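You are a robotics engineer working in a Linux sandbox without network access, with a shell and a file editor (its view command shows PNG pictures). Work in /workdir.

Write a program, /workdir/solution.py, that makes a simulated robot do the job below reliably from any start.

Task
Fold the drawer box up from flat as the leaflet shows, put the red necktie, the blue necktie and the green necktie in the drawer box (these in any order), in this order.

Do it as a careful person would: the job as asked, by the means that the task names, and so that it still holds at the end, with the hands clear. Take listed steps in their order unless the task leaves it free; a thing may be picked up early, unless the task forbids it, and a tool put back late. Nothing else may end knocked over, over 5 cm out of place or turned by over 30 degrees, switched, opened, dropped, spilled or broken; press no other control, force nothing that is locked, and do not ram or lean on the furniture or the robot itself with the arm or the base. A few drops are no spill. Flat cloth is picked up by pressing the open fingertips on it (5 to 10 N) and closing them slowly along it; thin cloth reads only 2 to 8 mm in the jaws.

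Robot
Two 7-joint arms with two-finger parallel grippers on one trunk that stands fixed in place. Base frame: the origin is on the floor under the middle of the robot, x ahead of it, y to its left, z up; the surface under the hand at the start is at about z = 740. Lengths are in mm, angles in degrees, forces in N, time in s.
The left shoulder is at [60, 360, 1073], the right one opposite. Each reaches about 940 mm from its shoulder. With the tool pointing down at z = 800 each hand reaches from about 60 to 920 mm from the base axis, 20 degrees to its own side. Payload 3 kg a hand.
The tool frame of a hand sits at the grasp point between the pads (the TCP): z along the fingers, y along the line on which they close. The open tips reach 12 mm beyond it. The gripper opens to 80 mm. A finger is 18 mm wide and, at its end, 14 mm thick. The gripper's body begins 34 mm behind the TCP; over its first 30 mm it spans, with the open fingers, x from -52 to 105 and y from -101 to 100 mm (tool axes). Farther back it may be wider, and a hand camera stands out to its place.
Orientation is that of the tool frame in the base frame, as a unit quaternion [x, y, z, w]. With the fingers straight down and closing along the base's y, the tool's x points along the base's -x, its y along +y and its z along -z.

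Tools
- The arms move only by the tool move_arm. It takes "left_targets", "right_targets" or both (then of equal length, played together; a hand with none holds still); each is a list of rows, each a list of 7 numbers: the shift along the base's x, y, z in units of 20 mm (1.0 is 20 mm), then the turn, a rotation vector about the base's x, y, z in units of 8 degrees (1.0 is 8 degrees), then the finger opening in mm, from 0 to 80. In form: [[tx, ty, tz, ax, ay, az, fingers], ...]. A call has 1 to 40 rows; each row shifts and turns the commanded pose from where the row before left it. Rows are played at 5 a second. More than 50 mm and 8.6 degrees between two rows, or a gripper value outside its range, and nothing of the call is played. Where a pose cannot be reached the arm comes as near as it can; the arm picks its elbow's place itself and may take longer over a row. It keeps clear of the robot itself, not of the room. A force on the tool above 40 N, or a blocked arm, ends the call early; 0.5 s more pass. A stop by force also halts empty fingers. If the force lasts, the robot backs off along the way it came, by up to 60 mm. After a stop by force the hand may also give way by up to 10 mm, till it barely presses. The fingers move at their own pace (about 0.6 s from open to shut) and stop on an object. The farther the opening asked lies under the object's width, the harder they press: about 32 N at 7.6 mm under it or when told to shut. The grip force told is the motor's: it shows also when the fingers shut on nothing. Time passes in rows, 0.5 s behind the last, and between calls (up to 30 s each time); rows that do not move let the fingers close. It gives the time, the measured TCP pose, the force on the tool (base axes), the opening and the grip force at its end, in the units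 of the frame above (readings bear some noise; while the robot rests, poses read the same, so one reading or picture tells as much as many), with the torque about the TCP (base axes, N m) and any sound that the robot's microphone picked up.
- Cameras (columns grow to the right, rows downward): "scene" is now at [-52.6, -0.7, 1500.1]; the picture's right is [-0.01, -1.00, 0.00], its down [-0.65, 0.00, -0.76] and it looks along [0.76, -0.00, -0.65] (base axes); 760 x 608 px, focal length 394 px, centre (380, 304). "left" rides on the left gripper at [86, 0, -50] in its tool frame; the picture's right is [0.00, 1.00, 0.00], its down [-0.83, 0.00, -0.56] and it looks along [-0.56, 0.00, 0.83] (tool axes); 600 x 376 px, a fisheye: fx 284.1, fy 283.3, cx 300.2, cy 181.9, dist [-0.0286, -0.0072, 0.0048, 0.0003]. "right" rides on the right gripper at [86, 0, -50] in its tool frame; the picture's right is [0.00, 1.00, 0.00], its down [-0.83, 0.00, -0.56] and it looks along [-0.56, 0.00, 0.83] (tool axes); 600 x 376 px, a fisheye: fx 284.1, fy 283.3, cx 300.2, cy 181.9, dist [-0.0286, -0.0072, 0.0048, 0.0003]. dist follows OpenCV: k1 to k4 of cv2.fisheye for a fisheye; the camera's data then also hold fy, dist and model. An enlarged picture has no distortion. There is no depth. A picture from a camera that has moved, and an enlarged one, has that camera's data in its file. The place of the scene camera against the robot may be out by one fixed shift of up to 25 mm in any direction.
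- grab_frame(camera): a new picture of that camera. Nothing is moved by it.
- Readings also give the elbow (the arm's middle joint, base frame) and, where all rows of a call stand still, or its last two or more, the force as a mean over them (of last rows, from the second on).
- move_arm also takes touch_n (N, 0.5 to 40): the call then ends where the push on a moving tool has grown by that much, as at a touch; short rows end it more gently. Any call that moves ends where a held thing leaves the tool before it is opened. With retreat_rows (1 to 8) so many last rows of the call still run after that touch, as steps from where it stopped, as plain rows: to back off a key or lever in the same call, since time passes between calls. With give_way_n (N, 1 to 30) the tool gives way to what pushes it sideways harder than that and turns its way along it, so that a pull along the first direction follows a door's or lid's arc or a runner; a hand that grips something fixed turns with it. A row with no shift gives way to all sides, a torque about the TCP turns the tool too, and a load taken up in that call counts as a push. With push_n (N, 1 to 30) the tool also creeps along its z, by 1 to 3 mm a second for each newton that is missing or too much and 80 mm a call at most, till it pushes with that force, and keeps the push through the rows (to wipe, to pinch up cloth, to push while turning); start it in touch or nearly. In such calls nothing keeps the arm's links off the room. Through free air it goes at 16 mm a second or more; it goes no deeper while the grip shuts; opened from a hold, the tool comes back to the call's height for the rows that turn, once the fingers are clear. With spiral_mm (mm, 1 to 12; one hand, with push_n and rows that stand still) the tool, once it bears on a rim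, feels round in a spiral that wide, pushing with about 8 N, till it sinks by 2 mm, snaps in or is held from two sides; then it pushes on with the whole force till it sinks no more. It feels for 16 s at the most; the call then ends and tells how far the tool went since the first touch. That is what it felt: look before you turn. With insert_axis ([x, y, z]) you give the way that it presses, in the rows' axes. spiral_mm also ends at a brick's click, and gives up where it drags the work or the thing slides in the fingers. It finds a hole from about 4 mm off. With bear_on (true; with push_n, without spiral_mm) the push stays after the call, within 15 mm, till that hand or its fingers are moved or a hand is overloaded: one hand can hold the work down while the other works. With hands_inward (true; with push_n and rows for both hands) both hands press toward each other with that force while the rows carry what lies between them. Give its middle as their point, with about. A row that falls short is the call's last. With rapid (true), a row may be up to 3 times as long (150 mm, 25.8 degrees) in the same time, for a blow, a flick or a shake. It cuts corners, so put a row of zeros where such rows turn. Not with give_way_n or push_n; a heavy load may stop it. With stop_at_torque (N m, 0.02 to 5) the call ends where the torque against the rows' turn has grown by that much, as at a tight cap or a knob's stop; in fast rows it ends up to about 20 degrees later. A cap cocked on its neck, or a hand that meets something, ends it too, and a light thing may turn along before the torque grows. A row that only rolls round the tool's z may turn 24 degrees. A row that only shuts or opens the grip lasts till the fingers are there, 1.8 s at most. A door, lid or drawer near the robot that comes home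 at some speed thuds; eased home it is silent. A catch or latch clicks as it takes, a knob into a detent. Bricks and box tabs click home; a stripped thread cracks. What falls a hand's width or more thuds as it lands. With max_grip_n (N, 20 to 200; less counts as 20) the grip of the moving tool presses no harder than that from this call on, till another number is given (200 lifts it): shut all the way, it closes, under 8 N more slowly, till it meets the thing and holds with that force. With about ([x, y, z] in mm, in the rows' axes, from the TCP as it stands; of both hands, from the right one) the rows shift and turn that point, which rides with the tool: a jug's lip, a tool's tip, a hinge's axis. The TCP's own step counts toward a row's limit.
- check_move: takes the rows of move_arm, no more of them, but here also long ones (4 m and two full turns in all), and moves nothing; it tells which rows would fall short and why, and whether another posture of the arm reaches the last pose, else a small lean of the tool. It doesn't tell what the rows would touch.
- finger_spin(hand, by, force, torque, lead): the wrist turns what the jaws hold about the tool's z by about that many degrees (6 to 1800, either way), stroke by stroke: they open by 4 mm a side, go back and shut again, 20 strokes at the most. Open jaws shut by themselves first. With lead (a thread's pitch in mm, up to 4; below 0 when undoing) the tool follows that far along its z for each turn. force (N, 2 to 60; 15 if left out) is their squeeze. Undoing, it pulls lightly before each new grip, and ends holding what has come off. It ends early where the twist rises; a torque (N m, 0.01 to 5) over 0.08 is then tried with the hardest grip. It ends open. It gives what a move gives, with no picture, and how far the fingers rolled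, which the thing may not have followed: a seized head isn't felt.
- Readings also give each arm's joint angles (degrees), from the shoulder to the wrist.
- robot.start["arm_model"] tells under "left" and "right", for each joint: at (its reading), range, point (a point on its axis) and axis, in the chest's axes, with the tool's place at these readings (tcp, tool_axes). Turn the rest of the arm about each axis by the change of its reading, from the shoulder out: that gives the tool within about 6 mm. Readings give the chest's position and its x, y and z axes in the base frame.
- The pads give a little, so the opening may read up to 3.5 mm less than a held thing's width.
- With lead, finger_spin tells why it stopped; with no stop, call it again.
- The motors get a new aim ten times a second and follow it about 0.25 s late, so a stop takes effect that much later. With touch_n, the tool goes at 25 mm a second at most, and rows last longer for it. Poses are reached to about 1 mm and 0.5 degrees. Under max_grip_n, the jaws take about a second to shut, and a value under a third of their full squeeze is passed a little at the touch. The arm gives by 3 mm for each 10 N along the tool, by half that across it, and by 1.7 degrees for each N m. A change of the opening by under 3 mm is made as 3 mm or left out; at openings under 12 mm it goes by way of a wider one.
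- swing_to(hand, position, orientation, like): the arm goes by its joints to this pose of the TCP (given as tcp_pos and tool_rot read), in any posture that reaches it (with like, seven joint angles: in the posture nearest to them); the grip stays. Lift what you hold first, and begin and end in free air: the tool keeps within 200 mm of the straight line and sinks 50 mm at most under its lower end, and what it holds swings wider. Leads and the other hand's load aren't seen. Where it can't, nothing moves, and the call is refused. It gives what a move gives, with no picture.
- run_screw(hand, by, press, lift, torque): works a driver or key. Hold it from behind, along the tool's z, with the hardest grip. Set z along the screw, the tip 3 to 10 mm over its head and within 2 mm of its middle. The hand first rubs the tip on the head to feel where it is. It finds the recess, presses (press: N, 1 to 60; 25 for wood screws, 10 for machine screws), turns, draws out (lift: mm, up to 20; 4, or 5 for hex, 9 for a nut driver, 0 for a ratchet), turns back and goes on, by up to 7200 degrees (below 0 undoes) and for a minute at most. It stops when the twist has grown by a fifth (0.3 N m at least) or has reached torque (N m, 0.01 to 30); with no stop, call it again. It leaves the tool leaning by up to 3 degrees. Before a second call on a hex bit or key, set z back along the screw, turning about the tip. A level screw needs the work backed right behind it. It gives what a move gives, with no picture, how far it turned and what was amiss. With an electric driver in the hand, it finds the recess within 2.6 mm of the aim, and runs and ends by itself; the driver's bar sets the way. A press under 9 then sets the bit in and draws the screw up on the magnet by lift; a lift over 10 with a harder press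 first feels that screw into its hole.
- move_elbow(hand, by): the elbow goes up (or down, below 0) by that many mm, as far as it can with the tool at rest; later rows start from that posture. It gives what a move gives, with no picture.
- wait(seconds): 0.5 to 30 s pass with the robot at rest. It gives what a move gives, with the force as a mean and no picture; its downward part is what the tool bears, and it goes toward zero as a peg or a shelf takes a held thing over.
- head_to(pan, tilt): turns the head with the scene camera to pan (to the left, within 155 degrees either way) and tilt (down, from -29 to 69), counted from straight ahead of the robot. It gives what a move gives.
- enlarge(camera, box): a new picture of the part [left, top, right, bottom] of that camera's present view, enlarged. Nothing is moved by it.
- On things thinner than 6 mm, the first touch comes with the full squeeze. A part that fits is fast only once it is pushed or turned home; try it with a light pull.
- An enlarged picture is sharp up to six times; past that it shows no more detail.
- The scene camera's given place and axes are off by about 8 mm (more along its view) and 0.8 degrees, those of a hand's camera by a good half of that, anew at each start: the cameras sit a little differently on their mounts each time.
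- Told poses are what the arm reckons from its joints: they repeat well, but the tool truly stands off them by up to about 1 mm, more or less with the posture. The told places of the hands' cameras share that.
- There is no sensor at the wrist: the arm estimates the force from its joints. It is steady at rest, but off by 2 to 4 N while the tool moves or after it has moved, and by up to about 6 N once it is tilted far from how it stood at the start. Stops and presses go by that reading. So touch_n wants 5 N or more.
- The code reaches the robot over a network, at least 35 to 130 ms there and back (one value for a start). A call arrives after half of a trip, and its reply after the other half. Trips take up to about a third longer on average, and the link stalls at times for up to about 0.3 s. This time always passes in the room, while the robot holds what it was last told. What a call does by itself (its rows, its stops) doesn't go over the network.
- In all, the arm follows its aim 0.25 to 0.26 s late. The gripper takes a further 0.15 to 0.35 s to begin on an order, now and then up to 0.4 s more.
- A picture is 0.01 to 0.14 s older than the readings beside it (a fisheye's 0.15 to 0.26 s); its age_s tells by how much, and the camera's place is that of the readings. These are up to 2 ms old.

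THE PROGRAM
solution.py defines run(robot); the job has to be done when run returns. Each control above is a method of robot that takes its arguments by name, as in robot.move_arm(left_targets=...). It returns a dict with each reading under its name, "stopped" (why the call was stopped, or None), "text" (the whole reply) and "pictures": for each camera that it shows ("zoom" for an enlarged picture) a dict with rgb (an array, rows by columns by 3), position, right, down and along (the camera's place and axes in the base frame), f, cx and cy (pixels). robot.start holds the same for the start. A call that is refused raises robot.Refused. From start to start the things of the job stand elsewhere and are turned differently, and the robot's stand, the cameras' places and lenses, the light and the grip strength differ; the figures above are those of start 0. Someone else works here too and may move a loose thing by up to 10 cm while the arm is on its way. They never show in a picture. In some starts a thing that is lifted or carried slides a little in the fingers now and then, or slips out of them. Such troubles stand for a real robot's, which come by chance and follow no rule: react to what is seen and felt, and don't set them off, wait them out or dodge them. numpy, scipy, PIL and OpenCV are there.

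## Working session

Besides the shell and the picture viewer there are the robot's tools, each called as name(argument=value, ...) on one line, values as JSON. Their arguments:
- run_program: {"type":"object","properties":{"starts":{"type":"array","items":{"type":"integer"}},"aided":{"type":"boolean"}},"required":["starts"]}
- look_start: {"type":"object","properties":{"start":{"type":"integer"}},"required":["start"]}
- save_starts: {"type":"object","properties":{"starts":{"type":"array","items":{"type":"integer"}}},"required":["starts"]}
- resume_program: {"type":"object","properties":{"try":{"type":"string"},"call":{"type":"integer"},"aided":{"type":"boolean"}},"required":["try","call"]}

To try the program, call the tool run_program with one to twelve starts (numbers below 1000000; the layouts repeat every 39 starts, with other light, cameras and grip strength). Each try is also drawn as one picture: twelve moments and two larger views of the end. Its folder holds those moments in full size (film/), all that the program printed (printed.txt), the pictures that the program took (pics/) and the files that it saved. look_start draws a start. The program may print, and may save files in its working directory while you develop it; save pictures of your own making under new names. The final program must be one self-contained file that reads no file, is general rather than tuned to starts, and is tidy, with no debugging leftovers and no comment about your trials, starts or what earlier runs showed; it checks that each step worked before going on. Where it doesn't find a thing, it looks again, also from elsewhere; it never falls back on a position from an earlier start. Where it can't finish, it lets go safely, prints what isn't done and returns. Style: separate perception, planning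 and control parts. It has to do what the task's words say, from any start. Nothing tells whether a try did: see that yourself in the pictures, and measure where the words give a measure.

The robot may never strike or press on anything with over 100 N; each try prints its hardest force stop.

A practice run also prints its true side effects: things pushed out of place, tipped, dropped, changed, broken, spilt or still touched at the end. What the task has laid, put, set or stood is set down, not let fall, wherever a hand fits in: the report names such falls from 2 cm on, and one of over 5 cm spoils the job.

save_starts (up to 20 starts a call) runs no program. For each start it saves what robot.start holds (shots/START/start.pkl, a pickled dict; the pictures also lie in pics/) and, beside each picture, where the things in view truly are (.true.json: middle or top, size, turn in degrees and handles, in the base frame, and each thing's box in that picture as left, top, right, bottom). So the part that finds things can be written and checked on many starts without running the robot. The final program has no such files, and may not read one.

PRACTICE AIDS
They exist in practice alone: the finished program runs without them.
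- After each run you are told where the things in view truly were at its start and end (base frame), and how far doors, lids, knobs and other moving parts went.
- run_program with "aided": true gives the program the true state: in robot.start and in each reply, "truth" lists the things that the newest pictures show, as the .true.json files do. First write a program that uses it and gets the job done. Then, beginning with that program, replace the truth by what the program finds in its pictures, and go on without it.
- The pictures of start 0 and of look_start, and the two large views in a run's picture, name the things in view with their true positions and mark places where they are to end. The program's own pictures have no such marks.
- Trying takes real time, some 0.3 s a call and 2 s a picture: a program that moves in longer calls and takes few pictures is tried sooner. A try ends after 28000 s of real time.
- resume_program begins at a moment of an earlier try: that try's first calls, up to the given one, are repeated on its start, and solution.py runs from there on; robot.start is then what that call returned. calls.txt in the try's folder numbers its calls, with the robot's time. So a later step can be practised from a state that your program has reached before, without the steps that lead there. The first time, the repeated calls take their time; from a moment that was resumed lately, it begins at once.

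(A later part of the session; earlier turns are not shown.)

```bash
        count = int(max(abs(stop.yaw - start.yaw) / 6, stop.distance(start) / 15)) + 1
        frames += [start.toward(stop, (k + 1) / count) for k in range(count)]
    angle = np.clip(90 - 0.4 * (90 - box.folds['wall', -1]), 84, 90)

    def way(u):
        return [wall_grip(frame, u, angle, 56).but(yaw=frame.yaw - 90) for frame in frames]

    def cost(u):
        return 10 * lack(min(pose.wrist_range('left') for pose in way(u)), NEAREST) + abs(u)
    return way(min(range(-90, 91, 30), key=cost))


def ear_pose(frame, side, wall_angle, angle, height=43, gap=0):
    """Jaws across a left ear that is folded by this angle."""
    rise = side * frame.v * cos(wall_angle) + Z * sin(wall_angle)
    inward = Z * cos(wall_angle) - side * frame.v * sin(wall_angle)
    root = frame.at(-EAR_U, side * WALL_V, CARD / 2)
    return Pose(root + rise * height + 48 * (inward * sin(angle) - frame.u * cos(angle)),
                frame.yaw + side * (angle - 90), side * frame.v * (90 - wall_angle), gap)


def wedge_pose(frame, out, z, lean):
    """The left fingertips as a wedge, so far outside the left end's crease."""
    return Pose(frame.at(-END_U - out, -25, z), frame.yaw + 90, -frame.u * lean, 10).with_point([FINGER_HALF, 0, TIP])


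def tongs_pose(frame, out, z, lean, gap, tool_point):
    """The left jaws astride the left end, with a point of the tool so far outside its crease."""
    return Pose(frame.at(-END_U - out, 0, z), frame.yaw, -frame.u * lean, gap).with_point(tool_point)


def rolling_way(frame):
    """The inner finger tips the end flap over its top creases, then the closing tongs roll it down inside."""
    def inner(out, z):
        return tongs_pose(frame, out, z, 45, 60, [0, -30 - FINGER_THICK, TIP])

    def outer(z, lean, gap):
        return tongs_pose(frame, 3.5, z, lean, gap, [0, gap / 2, TIP])
    approach = [inner(140, 150), inner(115, 90), inner(90, 82)]
    tip_over = ([inner(114 * cos(angle), 114 * sin(angle)) for angle in range(45, 91, 5)]
                + [inner(56 * cos(angle) - 3.5, 56 * sin(angle) + 66) for angle in range(100, 131, 10)]
                + [outer(50, 45, 60)])
    roll = [outer(*stage) for stage in ((50, 38, 56), (50, 32, 52), (50, 26, 48), (50, 19, 44), (50, 12, 41),
                                        (48, 5, 38), (45, 0, 35), (40, 0, 31), (35, 0, 27), (30, 0, 23))
            for _ in range(2)]
    return approach, tip_over, roll


SLOTS = [(-58, 0), (7, 0), (72, 0)]


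def in_box(frame, point):
    u, v, _ = frame.to_local(point)
    return abs(u) < EAR_U - 12 and abs(v) < WALL_V - 10


def free_slot(frame, ties):
    """The first place in the box that is clear of the ties."""
    places = [frame.at(u, v) for u, v in SLOTS + [(u, v) for v in (0, -20, 20) for u in range(-75, 76, 15)]]
    return max(places, key=lambda place: min([57] + [np.linalg.norm((place - tie)[:2]) for tie in ties]))


def tie_poses(frame, tie, slot, height):
    """The right hand's poses at a tie and at its slot. Both lean alike, so that the tie stays upright."""
    places = [np.array([*tie[:2], TABLE + height]), slot + Z * (height + CARD)]
    yaws = [heading(place - SHOULDER['right']) for place in places]
    yaws[1] = max(yaws[1], frame.yaw + 55)
    lean = max(least_lean('right', Pose(place, yaw), -level(yaw)) for place, yaw in zip(places, yaws))
    if lean == 0:
        yaws = [frame.yaw + 90] * 2
    return [Pose(place, yaw, -level(yaw) * lean) for place, yaw in zip(places, yaws)]

EOF
cat > src/e_hand.py <<'EOF'

# ---------------------------------------------------------------- control

class Blocked(Failed):
    """A move was stopped by force or fell short."""


class Hand:
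    """One arm. `aim` follows the pose that the robot was last told to hold."""

    def __init__(self, robot, name):
        self.robot, self.name = robot, name
        self.other = None
        self.reading = robot.start
        self.aim = REST[name].but(gap=min(80, self.gap))
        self.take_measured()

    def read(self, key):
        return np.array(self.reading[f'{self.name}_{key}'], float)

    @property
    def gap(self):
        return float(self.read('finger_gap'))

    def measured(self):
        rotation = Rotation.from_quat(self.read('tool_rot'))
        back = -rotation.apply(Z)
        lean = level(heading(back)) * np.degrees(np.arccos(np.clip(back[2], -1, 1)))
        closing = (Rotation.from_rotvec(np.cross(Z, lean), degrees=True).inv() * rotation).apply(Y)
        yaw = self.aim.yaw + wrapped(heading(closing) - 90 - self.aim.yaw)
        return Pose(self.read('tcp_pos'), yaw, lean, self.aim.gap)

    def take_measured(self):
        self.aim = self.measured()

    def note(self, reply):
        self.reading = self.other.reading = reply
        return reply

    def split(self, way, step):
        poses, last = [], self.aim
        for pose in way:
            count = int(np.ceil(max(1, np.linalg.norm(pose.place - last.place) / step, last.turn_to(pose) / 7.6)))
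            poses += [last.toward(pose, (k + 1) / count) for k in range(count)]
            last = pose
        return poses

    def play(self, poses, **options):
        rows = [[float(value) for value in (*(pose.place - last.place) / 20,
                                            *(pose.rotation * last.rotation.inv()).as_rotvec(degrees=True) / 8,
                                            pose.gap)]
                for last, pose in zip([self.aim] + poses, poses)]
        reply = self.note(self.robot.move_arm(**{f'{self.name}_targets': rows}, **options))
        self.aim = poses[-1]
        return reply['stopped']

    def go(self, *way, step=40, holding=False, slack=12, **options):
        """Move through the poses in rows of at most `step`. Returns whether a touch ended the move."""
        poses = self.split(way, step)
        while poses:
            stopped = self.play(poses[:40], **options)
            now = self.measured()
            if not stopped:
                poses = poses[40:]
                miss = now.place - self.aim.place
                if 'push_n' in options:
                    along = self.aim.rotation.apply(Z)
                    self.aim = self.aim.moved(along * (miss @ along))
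                elif np.linalg.norm(miss) > slack or now.turn_to(self.aim) > 10:
                    raise Blocked(f'the {self.name} hand fell short')
                continue
            done = int(np.argmin([np.linalg.norm(pose.place - now.place) + pose.turn_to(now) for pose in poses[:40]]))
            self.aim = poses[done]
            self.take_measured()
            self.other.take_measured()
            if 'held thing' in stopped and not holding:
                poses = self.split(poses[done:], step)
            elif 'held thing' in stopped:
                raise Failed(f'the {self.name} hand lost its hold')
            elif 'touch_n' in options and 'limit' not in stopped:
                return True
            else:
                raise Blocked(stopped)
        return False

    def shift(self, vector, **options):
        return self.go(self.aim.moved(vector), **options)

    def jaws(self, gap, rows=5, **options):
        self.go(*[self.aim.but(gap=gap)] * rows, **options)

    def grip(self, thinnest, thickest, what, force=200):
        self.jaws(0, 7, max_grip_n=force)
        if not thinnest < self.gap < thickest:
            raise Failed(f'the {self.name} hand has not got {what}')

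    def press(self, force, **options):
        self.go(*[self.aim] * 5, push_n=6)
        self.go(*[self.aim] * 5, push_n=force, **options)

    def lift_off(self, height=35):
        """Rise from a press, which has left the robot's own aim lower than ours."""
        self.shift(Z * height, slack=25)
        self.aim = self.aim.but(place=self.measured().place)

    def rise(self, z=TRAVEL):
        if self.aim.place[2] < z - 1:
            self.go(self.aim.at_height(z))

    def hover(self, pose, above=0, z=TRAVEL):
        """Rise, cross over and come down to so far above the pose."""
        self.rise(z)
        self.go(pose.at_height(z), pose.moved(Z * above))

    def rest(self):
        pose = REST[self.name]
        if np.linalg.norm(self.aim.place - pose.place) > 5:
            self.rise()
            self.go(pose, step=48, slack=60)
            if abs(self.read('joint angles')[2]) > 25:
                self.note(self.robot.move_elbow(hand=self.name, by=200))

    def let_go(self):
        """Open and back out along the fingers, whatever the hand was doing."""
        self.note(self.robot.wait(seconds=0.5))
        if self.measured().place[2] < TRAVEL - 10:
            self.jaws(min(80, self.gap + 14), slack=100)
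            self.shift(-self.aim.rotation.apply(Z) * 45, step=15, slack=100)
            self.rise()

EOF
cat > src/f_job.py <<'EOF'

class Job:
    """The steps of the work. Each one looks, acts, looks again and is repeated if it had no effect."""

    def __init__(self, robot):
        self.robot, self.eyes = robot, Eyes(robot)
        self.left, self.right = Hand(robot, 'left'), Hand(robot, 'right')
        self.left.other, self.right.other = self.right, self.left
        self.box = self.table = None

    def rest(self):
        self.right.rest()
        self.left.rest()

    def let_go(self):
        for hand in (self.left, self.right):
            try:
                hand.let_go()
            except Blocked as trouble:
                print(f'while letting go: {trouble}')

    def look(self, *unsure):
        self.rest()
        self.box = self.eyes.locate(self.box, unsure)

    def persist(self, act, done, what, unsure=(), tries=4):
        """Act until the pictures show that it is done."""
        for _ in range(tries):
            if done():
                return
            try:
                act()
            except Failed as trouble:
                print(f'{what}: {trouble}')
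                self.let_go()
            self.look(*unsure)
        if not done():
            raise Failed(f'could not {what}')

    def survey(self):
        self.rest()
        for pan, tilt in ((5, 50), (15, 46), (-5, 55)):
            self.robot.head_to(pan=pan, tilt=tilt)
            try:
                box = search_box(Box(Frame(600, 250, 0)), self.eyes.grab('scene'))
                scene = self.eyes.zoom(box.corners())
                box, _ = fit_box(box, [scene])
                views = []
                for pose in survey_poses(box.frame):
                    self.left.go(pose, pose, pose, step=48, slack=80)
                    views.append(self.eyes.grab('left'))
                self.rest()
                self.box = self.eyes.calibrate(box, scene, views)
            except Failed as trouble:
                print(f'find the blank: {trouble}')
                self.rest()
                continue
            self.table = TableMap(self.eyes.overview, self.box, find_table_edge(self.box, views))
            return
        raise Failed('could not find the blank')

    def slide_blank(self):
        """Drag the flat blank near the table's edge, then push it there from behind, which squares it."""
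        left, frame = self.left, self.box.frame
        goal = edge_spot(self.table, self.box, dragged=True)
        room_behind = self.table.clearance([frame.at(u, WALL_V + WALL_H + 40) for u in (-50, 0, 50)]) > 20
        if room_behind and abs(frame.yaw) < 12 and abs(goal.y - frame.y) < 25 and frame.x > goal.x + 5:
            start = rear_push_pose(frame, 10)
            left.hover(start, 4)
            left.go(start, step=2)
            left.go(rear_push_pose(Frame(goal.x, frame.y, 0), 0), step=10)
            left.shift(X * 8 + Z * 30)
            return
        goal = frame.toward(Frame(goal.x + 25, goal.y, 0), 1.15)
        u = np.clip(frame.yaw * 4, -150, 150)
        start, stop = (Pose(place.at(u, 0, CARD + TIP - 4.5), place.yaw) for place in (frame, goal))
        left.hover(start, 8)
        left.go(start, step=3)
        self.box = self.box.at(frame.toward(goal, 0.75))
        left.go(stop, step=6)
        left.shift(Z * 30)

    def fold_near_wall(self):
        left, right, frame = self.left, self.right, self.box.frame
        hold = Pose(frame.at(-70, 10, CARD + 1.3), frame.yaw, frame.v * 8).with_point([0, 0, TIP])
        left.hover(hold, 3)
        left.press(20, bear_on=True)
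        sweep = wall_sweep(frame)
        outside = sweep(0).moved(-frame.v * 22)
        right.go(outside.moved(frame.u * 120 + Z * 200), outside.moved(Z * 60), outside.moved(-Z * 16))
        right.go(sweep(0).moved(-Z * 16), step=10)
        self.box = self.box.folded({('wall', -1): 78})
        right.go(*[sweep(angle) for angle in (*range(0, 50, 5), *range(50, 139, 4))], step=8)
        self.robot.wait(seconds=9)
        right.go(*[sweep(angle) for angle in range(130, 60, -8)], step=8)
        right.go(right.aim.moved(Z * 60 - frame.v * 15), right.aim.moved(frame.u * 200 + Z * 150))
        left.lift_off()

    def carry(self, *stops):
        left = self.left
        way = carrying_way(self.box, stops)
        left.hover(way[0].but(gap=40))
        left.grip(1, 6, 'the wall', force=25)
        held, start = way[0], self.box.frame
        try:
            left.go(*way[1:], holding=True)
        finally:
            turn = left.aim.yaw - held.yaw
            x, y, _ = left.aim.place + Rotation.from_euler('z', turn, degrees=True).apply(start.centre - held.place)
            self.box = self.box.at(Frame(x, y, start.yaw + turn))
        left.jaws(40)

    def move_box(self, goal, done=None):
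        def there():
            return self.box.frame.distance(goal) < 10 and abs(self.box.frame.yaw - goal.yaw) < 4
        self.persist(lambda: self.carry(goal), done or there, 'move the box')

    def turn_box(self, goal):
        """Give the box half a turn where it has room, and leave it at the goal."""
        spot = turning_spot(self.table, goal)

        def turn():
            self.carry(Frame(spot.x, spot.y, self.box.frame.yaw), Frame(spot.x, spot.y, 180),
                       Frame(goal.x, goal.y, 180))

        def turned():
            return abs(self.box.frame.yaw - 180) < 4 and self.box.frame.distance(goal) < 10
        self.persist(turn, turned, 'turn the box')
        self.box = self.box.renamed()

    def raise_near_wall(self, place):
        """`place` brings the wall over the table's edge, where the right hand can get under it."""
        def act():
            self.persist(place, lambda: overhangs(self.table, self.box.frame), 'reach the edge', tries=8)
            self.fold_near_wall()
        self.persist(act, lambda: self.box.folds['wall', -1] > 68, 'fold a long wall up', [('wall', -1)])

    def fold_long_walls(self):
        self.raise_near_wall(self.slide_blank)
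        spot = edge_spot(self.table, self.box.at(Frame(self.box.frame.x, self.box.frame.y, 180)), dragged=False)
        self.turn_box(spot)
        self.raise_near_wall(self.slide_blank)

    def fold_ear(self, side):
        left, frame, folds = self.left, self.box.frame, self.box.folds
        wall, start = np.clip(folds['wall', side], 72, 90), folds['ear', -1, side]
        left.rise()
        left.go(ear_pose(frame, side, wall, start, 130, 30), ear_pose(frame, side, wall, start, gap=30))
        left.grip(1, 6, 'the ear', force=20)
        self.box = self.box.folded({('ear', -1, side): 86})
        left.go(*[ear_pose(frame, side, wall, angle) for angle in np.linspace(start, 146, 28)[1:]])
        self.robot.wait(seconds=8)
        left.go(*[ear_pose(frame, side, wall, angle) for angle in np.linspace(146, 95, 10)[1:]])
        left.jaws(30)
        left.go(ear_pose(frame, side, wall, 95, 110, 30))

    def fold_left_ears(self):
        def open_sides():
            return [side for side in SIDES if self.box.folds['ear', -1, side] < 70]

        def act():
            frame = self.box.frame
            hold = Pose(frame.at(228, 0, CARD + 0.3), frame.yaw + 90, -frame.u * 12)
            self.right.hover(hold.with_point([-FINGER_HALF, 0, TIP]), 3, TRAVEL + 30)
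            self.right.press(20, bear_on=True)
            for side in open_sides():
                self.fold_ear(side)
            self.right.lift_off()
        self.persist(act, lambda: not open_sides(), 'fold the ears in', [('ear', -1, side) for side in SIDES])

    def fold_ears(self):
        spot = work_spot(self.table, self.box)
        self.move_box(spot)
        self.fold_left_ears()
        self.turn_box(spot)
        self.fold_left_ears()

    def hold_near_wall(self):
        frame = self.box.frame
        grip = wall_grip(frame, 90, np.clip(self.box.folds['wall', -1] + 1, 78, 90), 54)
        grip = grip.but(lean=grip.lean + frame.u * least_lean('right', grip, frame.u))
        self.right.hover(grip.but(gap=40))
        self.right.grip(1, 6, 'the wall')

    def raise_left_end(self):
        """Tip the box so that a wedge gets under the end flap, and stand the flap up."""
        left, right, frame = self.left, self.right, self.box.frame
        self.hold_near_wall()
        grip = right.aim
        right.go(grip.but(lean=grip.lean + frame.u * 5).moved(Z * 16 + frame.u * 4), step=3, holding=True)
        left.go(wedge_pose(frame, 160, 130, 50), wedge_pose(frame, 160, 18, 50))
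        left.go(wedge_pose(frame, 112, 18, 50), wedge_pose(frame, 95, 35, 50), step=8)
        right.go(grip, step=3)
        self.box = self.box.folded({('outer', -1): 50})
        left.go(*[wedge_pose(frame, 100 * cos(angle), 100 * sin(angle), np.interp(angle, [40, 105], [50, 20]))
                  for angle in range(25, 96, 5)])
        self.robot.wait(seconds=6)
        left.go(wedge_pose(frame, 60, 110, 20), wedge_pose(frame, 130, 150, 20), step=10)
        right.jaws(40)

    def draw_walls_in(self):
        """Press on the right ears and draw them together: the tabs only reach their slots between upright walls."""
        right, frame = self.right, self.box.frame
        lean = frame.u * least_lean('right', Pose(frame.at(EAR_U, 0), 0), frame.u)

        def pose(z, gap):
            return Pose(frame.at(EAR_U + 1, 0, z), frame.yaw + 90, lean, gap).with_point([0, 0, TIP])
        right.hover(pose(70, 80))
        right.go(pose(65, 80), step=2)
        right.go(*[pose(z, gap) for z, gap in ((63, 72), (61, 64), (59, 56), (57, 50)) for _ in range(5)])
        right.go(*[right.aim] * 5, push_n=16, bear_on=True)

    def roll_left_end(self):
        """Roll the end flap over the ears, pinch and rock it till its tabs click, and press it home."""
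        left, right, frame = self.left, self.right, self.box.frame
        last = self.box.folds['inner', 1] > 80
        if last:
            self.hold_near_wall()
        else:
            self.draw_walls_in()

        def pinch(lean, gap=0):
            return tongs_pose(frame, 2, 37, lean, gap, [0, left.gap / 2, 3])

        def insist(pose, rows):
            try:
                left.go(*[pose] * rows, step=3)
            except Blocked as trouble:
                print(f'seat the tabs: {trouble}')
            return 'click' in (left.reading.get('heard') or '')
        approach, tip_over, roll = rolling_way(frame)
        left.go(*approach)
        self.box = self.box.folded(CLOSED_END)
        left.go(*tip_over, step=8)
        left.go(*roll, step=3)
        left.go(pinch(-9, 23), step=3)
        insist(left.aim.but(gap=0).moved(-frame.u * 1.5), 6)
        for _ in range(6):
            if any([insist(pinch(lean), 3) for lean in (0, 7, 0, -9)]):
                break
        left.go(*[pinch(0, 24)] * 5)
        left.shift(-Z * 6, step=3)
        left.press(22)
        left.lift_off(60)
        if last:
            right.jaws(40)
        else:
            right.lift_off()

    def close_left_end(self):
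        flap = [(name, -1) for name in ('outer', 'roll', 'inner')]

        def closed():
            return all(abs(self.box.folds[key] - 90) < 15 for key in flap[:1])

        def act():
            self.persist(self.raise_left_end, lambda: self.box.folds['outer', -1] > 32, 'raise an end wall', flap[:1])
            self.roll_left_end()
        self.persist(act, closed, 'lock an end wall', flap[:1])

    def close_ends(self):
        spot = self.box.frame
        self.close_left_end()
        self.turn_box(Frame(spot.x, spot.y, 0))
        self.close_left_end()

    def find_ties(self):
        """Each tie's middle, from the head's camera or else from the right hand's, high over the table."""
        self.look()
        edge, frame = self.table.edge, self.box.frame
        ranges = (edge - 20, edge + 480), (-520, frame.y + 200)
        view = self.eyes.zoom([(x, y, TABLE + 30) for x in ranges[0] for y in ranges[1]], margin=0)
        ties = {colour: find_tie(view, colour, *ranges) for colour in TIES}
        for y in (-250, 0):
            missing = [colour for colour in TIES if ties[colour] is None]
            if missing:
                pose = Pose([edge + 100, y, TABLE + 300], 0)
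                self.right.go(pose, pose, pose, slack=80)
                view = self.eyes.grab('right')
                ties.update({colour: find_tie(view, colour, ranges[0], (-560, 800)) for colour in missing})
        return ties

    def calibrate_right_camera(self):
        frame, views = self.box.frame, []
        for yaw in (90, 20):
            pose = Pose(frame.at(60, 0, 190) - level(yaw) * 90, yaw)
            self.right.go(pose, pose, pose, slack=80)
            views.append(self.eyes.grab('right'))
        self.right.rest()
        mount = self.eyes.mounts['right']
        _, support = fit_box(self.box, views + [self.eyes.zoom(self.box.corners())], mounts=[mount])
        if support < 0.5:
            mount.error = np.zeros(6)

    def move_tie(self, colour, tie, slot, height):
        right, frame = self.right, self.box.frame
        for _ in range(4):
            pick, place = tie_poses(frame, tie, slot, height)
            right.go(*[pick.at_height(TRAVEL)] * 3)
            seen = find_tie(self.eyes.grab('right'), colour, *[(value - 130, value + 130) for value in tie[:2]])
            if seen is None:
                raise Failed('it is not under the hand')
            tie, moved = seen, np.linalg.norm((seen - tie)[:2])
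            if moved < 15:
                break
        pick, place = tie_poses(frame, tie, slot, height)
        right.go(pick.at_height(TRAVEL - 10), pick, step=15)
        right.grip(42, 60, 'the tie')
        clear = place.place[2] + WALL_H + 10
        right.go(pick.at_height(clear).but(gap=0), place.at_height(clear).but(gap=0), step=30, holding=True)
        right.go(place.moved(Z * 12).but(gap=0), step=15, holding=True)
        right.go(place.moved(-Z * (BOARD_HEIGHT + 4)).but(gap=0), step=2, holding=True, touch_n=6)
        right.jaws(right.gap + 12)
        right.rise()

    def load_ties(self):
        self.table = TableMap(self.eyes.grab('scene'), self.box, self.table.edge)
        self.move_box(loading_spot(self.table, self.box))
        self.calibrate_right_camera()
        tried = []
        for _ in range(12):
            ties = {colour: tie for colour, tie in self.find_ties().items() if tie is not None}
            inside = [colour for colour, tie in ties.items() if in_box(self.box.frame, tie)]
            waiting = [colour for colour in ties if colour not in inside and tried.count(colour) < 4]
            if not waiting:
                break
            colour = min(waiting, key=lambda colour: (tried.count(colour), -ties[colour][1]))
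            slot = free_slot(self.box.frame, [ties[colour] for colour in inside])
            try:
                self.move_tie(colour, ties[colour], slot, 38 if colour in tried else 50)
            except Failed as trouble:
                print(f'put the {colour} necktie in the box: {trouble}')
                self.let_go()
            tried.append(colour)
        if len(inside) < len(TIES):
            raise Failed('not seen in the box: ' + ', '.join(colour for colour in TIES if colour not in inside))


TIES = ('red', 'blue', 'green')
CLOSED_END = {**{(name, -1): 90 for name in ('outer', 'roll', 'inner')}, **{('ear', -1, side): 90 for side in SIDES},
              **{('wall', side): 88 for side in SIDES}}


def run(robot):
    job = Job(robot)
    steps = [('find the blank', job.survey), ('fold the long walls up', job.fold_long_walls),
             ('fold the four ears in', job.fold_ears), ('lock both end walls', job.close_ends),
             ('put the neckties in the box', job.load_ties)]
    try:
        while steps:
            steps[0][1]()
            steps.pop(0)
        job.rest()
    except (Failed, robot.Refused) as trouble:
        print(f'Stopped: {trouble}. Not done: ' + ', '.join(name for name, _ in steps))
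        job.let_go()
EOF
cat > dev/harness.py <<'EOF'


# ======== dev harness
import pickle,sys,time,traceback
np.set_printoptions(precision=1,suppress=True,linewidth=220)
VERBOSE=True
class Spy:
    def __init__(s,r): s.r=r; s.start=r.start; s.Refused=r.Refused; s.T={}; s.fresh=set(); s.ties=[]; s.n=0; s.t=0; s.upd(r.start); s.f=open('log.txt','w'); s.pic=None
    def upd(s,r):
        tr=r.get('truth') or []
        s.fresh={t['name'] for t in tr}
        for t in tr: s.T[t['name']]=t
        if tr: s.ties=[t['centre'] for t in tr if t['name']=='necktie']
    def state(s):
        b=s.T.get('drawer box')
        if not b: return ''
        return '%.0f,%.0f,%.0f y%.0f t%d '%(*b['centre'],wrapped(b['yaw']+90),b['tilt'])+' '.join(''.join(w[0] for w in n.split()[2:])+'%.0f'%t['now']+('' if n in s.fresh else '?') for n,t in sorted(s.T.items()) if 'now' in t and 'drawer box' in n and abs(t['now'])>1.5)
    def __getattr__(s,name):
        def call(**k):
            r=getattr(s.r,name)(**k); s.n+=1; s.upd(r); s.t=r.get('time_s',s.t)
            if r.get('pictures'): s.pic=list(r['pictures'].values())[0]
            fr=sys._getframe(1); tags=[]
            while fr and len(tags)<6:
                if fr.f_code.co_name not in('play','go','call','act','persist','<lambda>','note','<listcomp>'): tags.append(f'{fr.f_code.co_name}:{fr.f_lineno}')
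                if isinstance(fr.f_locals.get('self'),Job): break
                fr=fr.f_back
            line=f"#{s.n} [{s.t:.0f}] {'<'.join(tags)}"
            h='left' if 'left_targets' in k else 'right' if 'right_targets' in k else k.get('hand')
            if h:
                o='left' if h=='right' else 'right'; g=lambda x:np.array(r[f'{h}_{x}'])
                line+=f" {h[0]} {g('tcp_pos')} F{g('ft_force')} g{g('finger_gap')} q3={g('joint angles')[2]:.0f} oF{np.linalg.norm(r[o+'_ft_force']):.0f}"
            line+=' | '+s.state()+' '+(r.get('stopped') or '')[:90]+' '+(r.get('heard') or '')
            if name=='move_arm': line+=' '.join(str(r[x])[:140] for x in r if 'out of reach' in x)
            print(line,file=s.f,flush=True)
            return r
        return call
def short(b): return '%.1f,%.1f y%.1f '%(b.frame.x,b.frame.y,b.frame.yaw)+' '.join(k[0][0]+''.join('-+'[x>0] for x in k[1:])+'%.0f'%a for k,a in b.folds.items() if abs(a)>1.5)
SPY=None; LOOKS=[]
_measure=Eyes.measure
def measure(self,box,view,unsure):
    t0=time.process_time(); b,sup=_measure(self,box,view,unsure); t=SPY.T.get('drawer box')
    e='' if not t else 'err %.1f,%.1f,%.1f'%(b.frame.x-t['centre'][0],b.frame.y-t['centre'][1],wrapped(b.frame.yaw-t['yaw']-90,180))
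    line=f"LOOK{len(LOOKS)} #{SPY.n} [{SPY.t:.0f}] {short(b)} sup{sup:.2f} {e} | {SPY.state()}"
    print(line,file=SPY.f,flush=True)
    LOOKS.append(dict(pic={k:v for k,v in SPY.pic.items()},error=view.mount.error.copy(),guess=(box.frame.x,box.frame.y,box.frame.yaw,dict(box.folds)),unsure=list(unsure),truth=SPY.state(),n=SPY.n))
    save()
    return b,sup
Eyes.measure=measure
JOB=None; SNAP={}
def save():
    pickle.dump(dict(looks=LOOKS,snap=SNAP),open('looks.pkl','wb'))
_locate=Eyes.locate
def locate(self,box,unsure=()):
    b=_locate(self,box,unsure)
    SNAP[SPY.n]=(b.frame.x,b.frame.y,b.frame.yaw,dict(b.folds)); 
    if 'setup' not in SNAP: SNAP['setup']=dict(errors={k:m.error for k,m in self.mounts.items()},edge=JOB.table.edge)
    save(); return b
Eyes.locate=locate
_init=Job.__init__
def init(self,robot):
    global JOB; JOB=self; _init(self,robot)
Job.__init__=init
_tm=TableMap.__init__
def tm(self,view,box,edge):
    _tm(self,view,box,edge); print('TABLE edge',edge,short(box),'|',SPY.state(),{k:m.error for k,m in JOB.eyes.mounts.items()},file=SPY.f,flush=True)
    im=view.sample(view.rgb,self.grid).copy(); im[self.room==0]=(255,0,0); cv2.imwrite(f'map{SPY.n}.png',im[::-1,::-1,::-1])
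TableMap.__init__=tm
_ft=find_tie
def find_tie(view,colour,*a):
    p=_ft(view,colour,*a)
    e=None if p is None or not SPY.ties else min((p-np.array(t) for t in SPY.ties),key=np.linalg.norm)
    print('TIE',colour,'hand' if view.dist is not None else 'scene',p,'err',e,file=SPY.f,flush=True); return p
for _n in ('edge_spot','work_spot','turning_spot','loading_spot'):
    def wrap(fn,n):
        def w(*a,**k):
            f=fn(*a,**k); print('PLAN',n,round(f.x),round(f.y),'room',round(float(a[0].clearance(f.centre))),file=SPY.f,flush=True); return f
        return w
    globals()[_n]=wrap(globals()[_n],_n)
_run=run
def run(robot):
    global SPY
    SPY=Spy(robot); _run(SPY)
    print('END',SPY.n,SPY.t,SPY.state(),SPY.ties)
    robot.head_to(pan=140,tilt=0)
EOF
cat > build.sh <<'EOF'
#!/bin/bash
cd /workdir
cat src/[a-f]_*.py > build/clean.py
if [ "$1" = clean ]; then cp build/clean.py solution.py; else cat build/clean.py dev/harness.py $1 > solution.py; fi
python -m py_compile solution.py && wc -l solution.py
EOF
chmod +x build.sh; mkdir -p build; ./build.sh
cat > dev/t3.py <<'EOF'
import sys,pickle,glob,time
exec(open('/workdir/build/clean.py').read())
np.set_printoptions(precision=1,suppress=True,linewidth=200)
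sys.path.insert(0,'dev'); import cal
for f in sorted(glob.glob('runs/046*/data.pkl')):
    D=pickle.load(open(f,'rb')); b,S,Lm,sc,z,hv,s=cal.calibrate(D); b=Box(Frame(b.frame.x,b.frame.y,b.frame.yaw))
    t=TableMap(sc,b,find_table_edge(b,hv)); t0=time.time(); p=lambda f:(round(f.x),round(f.y),round(float(t.clearance(f.centre))))
    e=edge_spot(t,b,True); w=b.at(e).folded({('wall',-1):78,('wall',1):78}); e2=edge_spot(t,w,False); ws=work_spot(t,w)
    c=w.at(ws).folded(CLOSED_END); c=Box(Frame(ws.x,ws.y,180),c.folds).renamed().folded(CLOSED_END); l=loading_spot(t,c)
    print(f,t.edge,p(b.frame),'edge',p(e),p(e2),'turn',p(turning_spot(t,e2)),'work',p(ws),'turn',p(turning_spot(t,ws)),'load',p(l),time.time()-t0)
    sw=wall_sweep(e); print(sw(0).yaw,sw(0).place,sw(0).wrist_range('left'), [ (x.place,x.lean) for x in tie_poses(l,np.array([780,-190,770]),l.at(-58,0),50)])
for y in (200,260,300,384):
    sw=wall_sweep(Frame(440,y,0)); p=sw(0); print(y,p.yaw,p.wrist_range('left'),[ (p.place+p.rotation.apply([9,k,12])) for k in (-14,14)])
EOF
python dev/t3.py
```

```text
1260 solution.py
runs/046_start12/data.pkl 510.0 (726, 312, 194) edge (594, 316, 300) (594, 148, 141) turn (595, 300, 284) work (600, 310, 293) turn (595, 310, 294) load (596, 190, 174) 0.5679183006286621
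180.0 [455.15 231.   742.12] 280.23617930125124 [(array([ 780., -190.,  790.]), array([-10.71,  -2.53,  -0.  ])), (array([595.5, 248. , 793. ]), array([-6.31, -9.01, -0.  ]))]
runs/046_start23/data.pkl 356.0 (544, 139, 224) edge (440, 212, 284) (440, 196, 284) turn (441, 200, 285) work (476, 200, 288) turn (471, 200, 293) load (476, 200, 288) 0.5521185398101807
180.0 [301.15 127.   742.12] 251.53962469441507 [(array([ 780., -190.,  790.]), array([-0., -0., -0.])), (array([475.5, 258. , 793. ]), array([-0., -0., -0.]))]
runs/046_start29/data.pkl 458.0 (644, 349, 208) edge (542, 348, 310) (542, 276, 268) turn (543, 300, 285) work (548, 270, 260) turn (543, 300, 285) load (544, 170, 184) 0.5505855083465576
200.0 [399.26 271.08 742.12] 244.96000216625532 [(array([ 780., -190.,  790.]), array([-0., -0., -0.])), (array([543.5, 228. , 793. ]), array([-0., -0., -0.]))]
200 180.0 262.8748988498077 [array([316.5, 129. , 740. ]), array([316.5, 101. , 740. ])]
260 200.0 248.12300285815957 [array([306.92, 201.31, 740.  ]), array([316.5, 175. , 740. ])]
300 210.0 240.10332666987253 [array([302.5 , 239.25, 740.  ]), array([316.5, 215. , 740. ])]
384 220.0 197.64300844740148 [array([298.5 , 320.45, 740.  ]), array([316.5, 299. , 740. ])]
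```

```bash
cd /workdir && ls && wc -l src/* dev/harness.py && cat build.sh && cat src/a_head.py src/b_view.py
```

```text
__pycache__
build
build.sh
dev
pics
runs
shots
solution.py
src
start0
view
   71 src/a_head.py
  267 src/b_view.py
  130 src/c_table.py
  222 src/d_plan.py
  130 src/e_hand.py
  356 src/f_job.py
   84 dev/harness.py
 1260 total
#!/bin/bash
cd /workdir
cat src/[a-f]_*.py > build/clean.py
if [ "$1" = clean ]; then cp build/clean.py solution.py; else cat build/clean.py dev/harness.py $1 > solution.py; fi
python -m py_compile solution.py && wc -l solution.py
"""Fold the drawer box up from flat and stand the three rolled neckties in it.

Units are mm, degrees and newtons. In a box frame, u runs along the box to the right,
v across it away from the robot, and z up from the table.
"""
import cv2
import numpy as np
from scipy.ndimage import map_coordinates
from scipy.spatial.transform import Rotation

X, Y, Z = np.eye(3)
TABLE = 740.0
STAND_FRONT = 160.0     # the robot's own stand reaches this far at table height

# The cut of the blank, measured to the middle of the card.
CARD = 3.0
WALL_V = 71.5       # creases of the long walls
WALL_H = 63.3
EAR_U = 125.0       # creases of the ears
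END_U = 128.2       # creases of the outer end walls
OUTER_H, ROLL_W, INNER_H = 63.1, 6.8, 61.0
FLAP_END = END_U + OUTER_H + ROLL_W + INNER_H

TIE_RADIUS, TIE_HEIGHT, BOARD_HEIGHT = 25.5, 54.0, 9.0


class Failed(Exception):
    """A step did not have its effect."""


def sin(angle):
    return np.sin(np.radians(angle))


def cos(angle):
    return np.cos(np.radians(angle))


def heading(vector):
    return np.degrees(np.arctan2(vector[1], vector[0]))


def wrapped(angle, period=360):
    return (angle + period / 2) % period - period / 2


class Frame:
    """A place and a turn on the table."""

    def __init__(self, x, y, yaw):
        self.x, self.y, self.yaw = float(x), float(y), float(yaw)
        self.centre = np.array([x, y, TABLE])
        self.u = np.array([sin(yaw), -cos(yaw), 0])
        self.v = np.array([cos(yaw), sin(yaw), 0])

    def at(self, u, v, z=0):
        return self.centre + self.u * u + self.v * v + Z * z

    def to_base(self, points):
        return self.centre + np.asarray(points) @ [self.u, self.v, Z]

    def to_local(self, points):
        return (np.asarray(points) - self.centre) @ np.transpose([self.u, self.v, Z])

    def toward(self, other, share):
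        x, y, _ = self.centre + (other.centre - self.centre) * share
        return Frame(x, y, self.yaw + (other.yaw - self.yaw) * share)

    def distance(self, other):
        return np.linalg.norm(self.centre - other.centre)


# ---------------------------------------------------------------- perception

class Mount:
    """How a camera sits off its told place: a shift and a turn in its own axes."""

    def __init__(self, across, along, turn):
        self.spread = np.array([across, across, along, turn, turn, turn])
        self.error = np.zeros(6)


class View:
    """A picture with its camera."""

    def __init__(self, picture, mount):
        self.rgb = np.asarray(picture['rgb'])
        self.mount = mount
        self.told_position = np.array(picture['position'], float)
        self.told_axes = np.array([picture[key] for key in ('right', 'down', 'along')], float)
        self.focal = np.array([picture['f'], picture.get('fy', picture['f'])], float)
        self.middle = np.array([picture['cx'], picture['cy']], float) - 0.5
        self.dist = picture['dist'] if picture.get('model') == 'fisheye' else None
        red, green, blue = np.moveaxis(cv2.GaussianBlur(self.rgb.astype('f4'), (0, 0), 0.7), -1, 0)
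        chroma = (np.minimum(green, blue) - red) / (red + green + blue + 30)
        self.teal = np.clip((chroma + 0.01) / 0.14, 0, 1)

    @property
    def position(self):
        return self.told_position + self.mount.error[:3] @ self.told_axes

    def project(self, points):
        turn = Rotation.from_rotvec(self.mount.error[3:], degrees=True).as_matrix()
        local = (np.asarray(points) - self.position) @ self.told_axes.T @ turn
        if self.dist is None:
            return self.middle + self.focal * local[..., :2] / np.maximum(local[..., 2:], 1)
        side = np.maximum(np.linalg.norm(local[..., :2], axis=-1, keepdims=True), 1e-9)
        angle = np.minimum(np.arctan2(side, local[..., 2:]), 1.6)
        radius = angle * (1 + sum(k * angle ** (2 * i + 2) for i, k in enumerate(self.dist)))
        return self.middle + self.focal * local[..., :2] * radius / side

    def covers(self, pixels):
        rows, columns = self.teal.shape
        inside = (pixels >= 1).all(-1) & (pixels[..., 0] < columns - 2) & (pixels[..., 1] < rows - 2)
        if self.dist is not None:
            inside &= np.linalg.norm(pixels - self.middle, axis=-1) < 0.47 * columns
        return inside

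    def sample(self, image, points):
        """The image's values at a grid of points in space."""
        pixels = self.project(points).astype('f4')
        return cv2.remap(image, pixels[..., 0], pixels[..., 1], cv2.INTER_LINEAR)

    def pixel_size(self, points):
        return np.linalg.norm(points - self.position, axis=-1) / self.focal[0]


def level_grid(x_range, y_range, step, z=TABLE):
    x, y = np.meshgrid(np.arange(*x_range, step), np.arange(*y_range, step), indexing='ij')
    return np.stack([x, y, np.full(x.shape, z)], -1).astype(float)


def largest_patch(mask):
    count, labels, stats, _ = cv2.connectedComponentsWithStats(mask.astype('u1'))
    return labels == (1 + np.argmax(stats[1:, cv2.CC_STAT_AREA]) if count > 1 else -1)


SIDES = (-1, 1)
HINGES = ([('wall', side) for side in SIDES] + [('ear', end, side) for end in SIDES for side in SIDES]
          + [(name, end) for name in ('outer', 'roll', 'inner') for end in SIDES])
EAR_OUTLINE = np.array([(0, 3), (0, 61), (44, 58.6), (67, 45.8), (67, 5.5), (64, 3)])


class Box:
    """The blank: where it lies and how far each crease is folded.

    End -1 is the left end and side -1 the near side.
    """

    def __init__(self, frame, folds=None):
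        self.frame = frame
        self.folds = {**dict.fromkeys(HINGES, 0.0), **(folds or {})}

    def at(self, frame):
        return Box(frame, self.folds)

    def renamed(self):
        """The same box after a half turn, its ends and sides named as they now lie."""
        folds = {(key[0], *(-sign for sign in key[1:])): angle for key, angle in self.folds.items()}
        return Box(Frame(self.frame.x, self.frame.y, self.frame.yaw - 180), folds)

    def folded(self, folds):
        return Box(self.frame, {**self.folds, **folds})

    def panels(self):
        """Each panel's corners and normal in the base frame, and which of its edges are cut."""
        u, v, fold = self.frame.u, self.frame.v, self.folds
        middle = self.frame.at(0, 0, CARD / 2)

        def strip(root, across, along, length, near, far):
            return root + np.array([(-near, 0), (-far, length), (far, length), (near, 0)]) @ [across, along]

        panels = [(strip(middle - u * END_U, v, u, 2 * END_U, WALL_V, WALL_V), Z, ())]
        for side in SIDES:
            angle = fold['wall', side]
            root = middle + v * side * WALL_V
            rise, normal = side * v * cos(angle) + Z * sin(angle), Z * cos(angle) - side * v * sin(angle)
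            panels.append((strip(root, u, rise, WALL_H, EAR_U, EAR_U), normal, (1,)))
            for end in SIDES:
                angle = fold['ear', end, side]
                along = end * u * cos(angle) + normal * sin(angle)
                panels.append((root + u * end * EAR_U + EAR_OUTLINE @ [along, rise],
                               np.cross(along, rise), (1, 2, 3)))
        for end in SIDES:
            root, angle = middle + u * end * END_U, 0
            for name, length, near, far in (('outer', OUTER_H, 73.5, 73.5), ('roll', ROLL_W, 68.8, 68.8),
                                            ('inner', INNER_H, 68.8, 66.3)):
                angle += fold[name, end]
                along = end * u * cos(angle) + Z * sin(angle)
                panels.append((strip(root, v, along, length, near, far), np.cross(along, v), (0, 2)))
                root = root + along * length
        return panels

    def corners(self):
        return np.vstack([corners for corners, _, _ in self.panels()])

    def rim(self):
        return np.vstack([along_outline(corners, np.arange(6) / 6).reshape(-1, 3) for corners, _, _ in self.panels()])

    def faces(self, eye):
        """The corners of those faces of the card that are turned to the eye."""
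        return [corners + normal * np.sign((eye - corners[0]) @ normal) * CARD / 2
                for corners, normal, _ in self.panels()]


def along_outline(corners, shares):
    """Points at the given shares of each edge of a polygon: edges x shares x 3."""
    return corners[:, None] + (np.roll(corners, -1, 0) - corners)[:, None] * np.array(shares)[:, None]


def paint(image, view, corners, value):
    pixels = view.project(along_outline(corners, np.arange(8) / 8).reshape(-1, 3))
    cv2.fillPoly(image, [np.round(np.clip(pixels, -3e3, 3e3) * 16).astype('i4')], value, shift=4)


def draw_box(box, view, cut_edges=False):
    """Where the view should be teal. The card's cut edges are brown."""
    image = np.zeros(view.teal.shape, 'u1')
    parts = list(zip(box.faces(view.position), box.panels()))
    for face, (corners, _, cuts) in sorted(parts, key=lambda part: part[0][:, 2].mean()):
        paint(image, view, face, 1)
        for edge in cuts if cut_edges else ():
            pair = [edge, (edge + 1) % len(face)]
            if (corners[pair].mean(0) - corners.mean(0)) @ (view.position - corners[edge]) > 0:
                paint(image, view, np.vstack([face[pair], (2 * corners - face)[pair[::-1]]]), 0)
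    return image


class Outline:
    """Points on the box's silhouette, each with the teal edge that a view shows within `reach` of it."""

    def __init__(self, box, view, reach):
        self.view = view
        faces = box.faces(view.position)
        first = np.cumsum([0] + [len(face) for face in faces])
        marks = [(first[k] + i, first[k] + (i + 1) % len(face), share, k)
                 for k, face in enumerate(faces) for i in range(len(face))
                 for count in [int(np.linalg.norm(face[i] - face[(i + 1) % len(face)]) / 6)]
                 for share in (np.arange(count) + 0.5) / max(count, 1)]
        self.marks = np.array(marks)
        points = self.points(box)
        pixels, size = view.project(points), view.pixel_size(points)
        tangent = view.project(points + (np.vstack(faces)[self.marks[:, 1].astype(int)] - points) * 0.01) - pixels
        normal = tangent[:, ::-1] * [1, -1] / (np.linalg.norm(tangent, axis=1, keepdims=True) + 1e-12)
        middles = view.project([face.mean(0) for face in faces])[self.marks[:, 3].astype(int)]
        normal *= np.sign(((pixels - middles) * normal).sum(1, keepdims=True))

        def profile(image, offsets, order):
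            places = pixels[:, None] + normal[:, None] * (offsets / size[:, None])[..., None]
            return map_coordinates(image, [places[..., 1], places[..., 0]], order=order, mode='nearest')

        drawn = draw_box(box, view)
        outer = view.covers(pixels) & ~profile(drawn, np.array([3.0, 5.0]) * np.maximum(size, 1)[:, None], 0).any(1)
        step, span = 0.5, 8
        offsets = np.arange(-reach - span * step, reach + span * step, step)
        teal = profile(view.teal, offsets, 1)
        total = np.cumsum(teal, axis=1)
        drop = (2 * total[:, span:-span] - total[:, :-2 * span] - total[:, 2 * span:]) / span
        before, after = teal[:, span:-span], teal[:, span + 1:1 - span]
        score = np.where((before >= 0.5) & (after < 0.5), drop - 0.3 * abs(offsets[span:-span]) / reach, 0)
        best = np.arange(len(score)), score.argmax(1)
        offset = offsets[span + best[1]] + step * (before[best] - 0.5) / np.maximum(before[best] - after[best], 1e-6)
        found = outer & (score[best] > 0.25)
        self.expected = outer.sum()
        self.marks, self.normal = self.marks[found], (normal * size[:, None])[found]
        self.seen = (pixels + normal * (offset / size)[:, None])[found]

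    def points(self, box):
        corners = np.vstack(box.faces(self.view.position))
        start, stop = corners[self.marks[:, 0].astype(int)], corners[self.marks[:, 1].astype(int)]
        return start + (stop - start) * self.marks[:, 2:3]

    def misfit(self, box):
        return ((self.view.project(self.points(box)) - self.seen) * self.normal).sum(1)

    def support(self, box):
        """The share of the silhouette that the picture bears out."""
        return (abs(self.misfit(box)) < 2).sum() / max(self.expected, 1)


def fit_box(box, views, hinges=(), mounts=(), reaches=(20, 12, 7, 4, 3, 3)):
    """Fit the box's place, the named hinges and the camera mounts to the silhouettes in the views.

    Returns the box and the share of its outline that the pictures bear out.
    """
    count = 3 + len(hinges)
    values = np.hstack([box.frame.x, box.frame.y, box.frame.yaw, [box.folds[key] for key in hinges],
                        *[mount.error for mount in mounts]])
    expected = np.hstack([values[:count], np.zeros(6 * len(mounts))])
    spread = np.hstack([100, 100, 30, np.full(len(hinges), 3), *[mount.spread / 4 for mount in mounts]])

    def unpack(values):
        for k, mount in enumerate(mounts):
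            mount.error = values[count + 6 * k:count + 6 * k + 6]
        return Box(Frame(*values[:3]), {**box.folds, **dict(zip(hinges, values[3:count]))})

    def misfit(values):
        trial = unpack(values)
        return np.hstack([outline.misfit(trial) for outline in outlines])

    for reach in reaches:
        outlines = [Outline(unpack(values), view, reach) for view in views]
        gaps = misfit(values)
        slopes = np.stack([(misfit(values + step) - gaps) / 0.01 for step in np.eye(len(values)) * 0.01], 1)
        change = np.zeros(len(values))
        for width in (reach, reach / 2, reach / 4, reach / 4):
            weighted = slopes.T / (1 + ((gaps + slopes @ change) / width) ** 2)
            change = np.linalg.solve(weighted @ slopes + np.diag(spread ** -2.0),
                                     (expected - values) / spread ** 2 - weighted @ gaps)
        values = values + change
    box = unpack(values)
    return box, np.mean([outline.support(box) for outline in outlines])


def search_box(box, view):
    """Lay the box's silhouette over the largest teal patch on the table."""
    grid = level_grid((200, 1100), (-500, 950), 4)

    def middle_and_turn(mask):
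        points = grid[largest_patch(cv2.morphologyEx(mask.astype('u1'), cv2.MORPH_CLOSE, np.ones((3, 3))))]
        if len(points) < 1000:
            raise Failed('the drawer box is not in sight')
        return points.mean(0), heading(np.linalg.eigh(np.cov(points[:, :2].T))[1][:, 1])

    middle, turn = middle_and_turn(view.sample(view.teal, grid) > 0.5)
    for _ in range(4):
        drawn_middle, drawn_turn = middle_and_turn(view.sample(draw_box(box, view), grid))
        x, y, _ = box.frame.centre + middle - drawn_middle
        box = box.at(Frame(x, y, box.frame.yaw + wrapped(turn - drawn_turn, 180)))
    return box


def best_folds(box, view, choices):
    """The box with that one of the sets of folds whose drawing is most like the view."""
    def difference(folds):
        return (draw_box(box.folded(folds), view, cut_edges=True) * (0.7 - view.teal)).sum()
    return box.folded(min(choices, key=difference))
```

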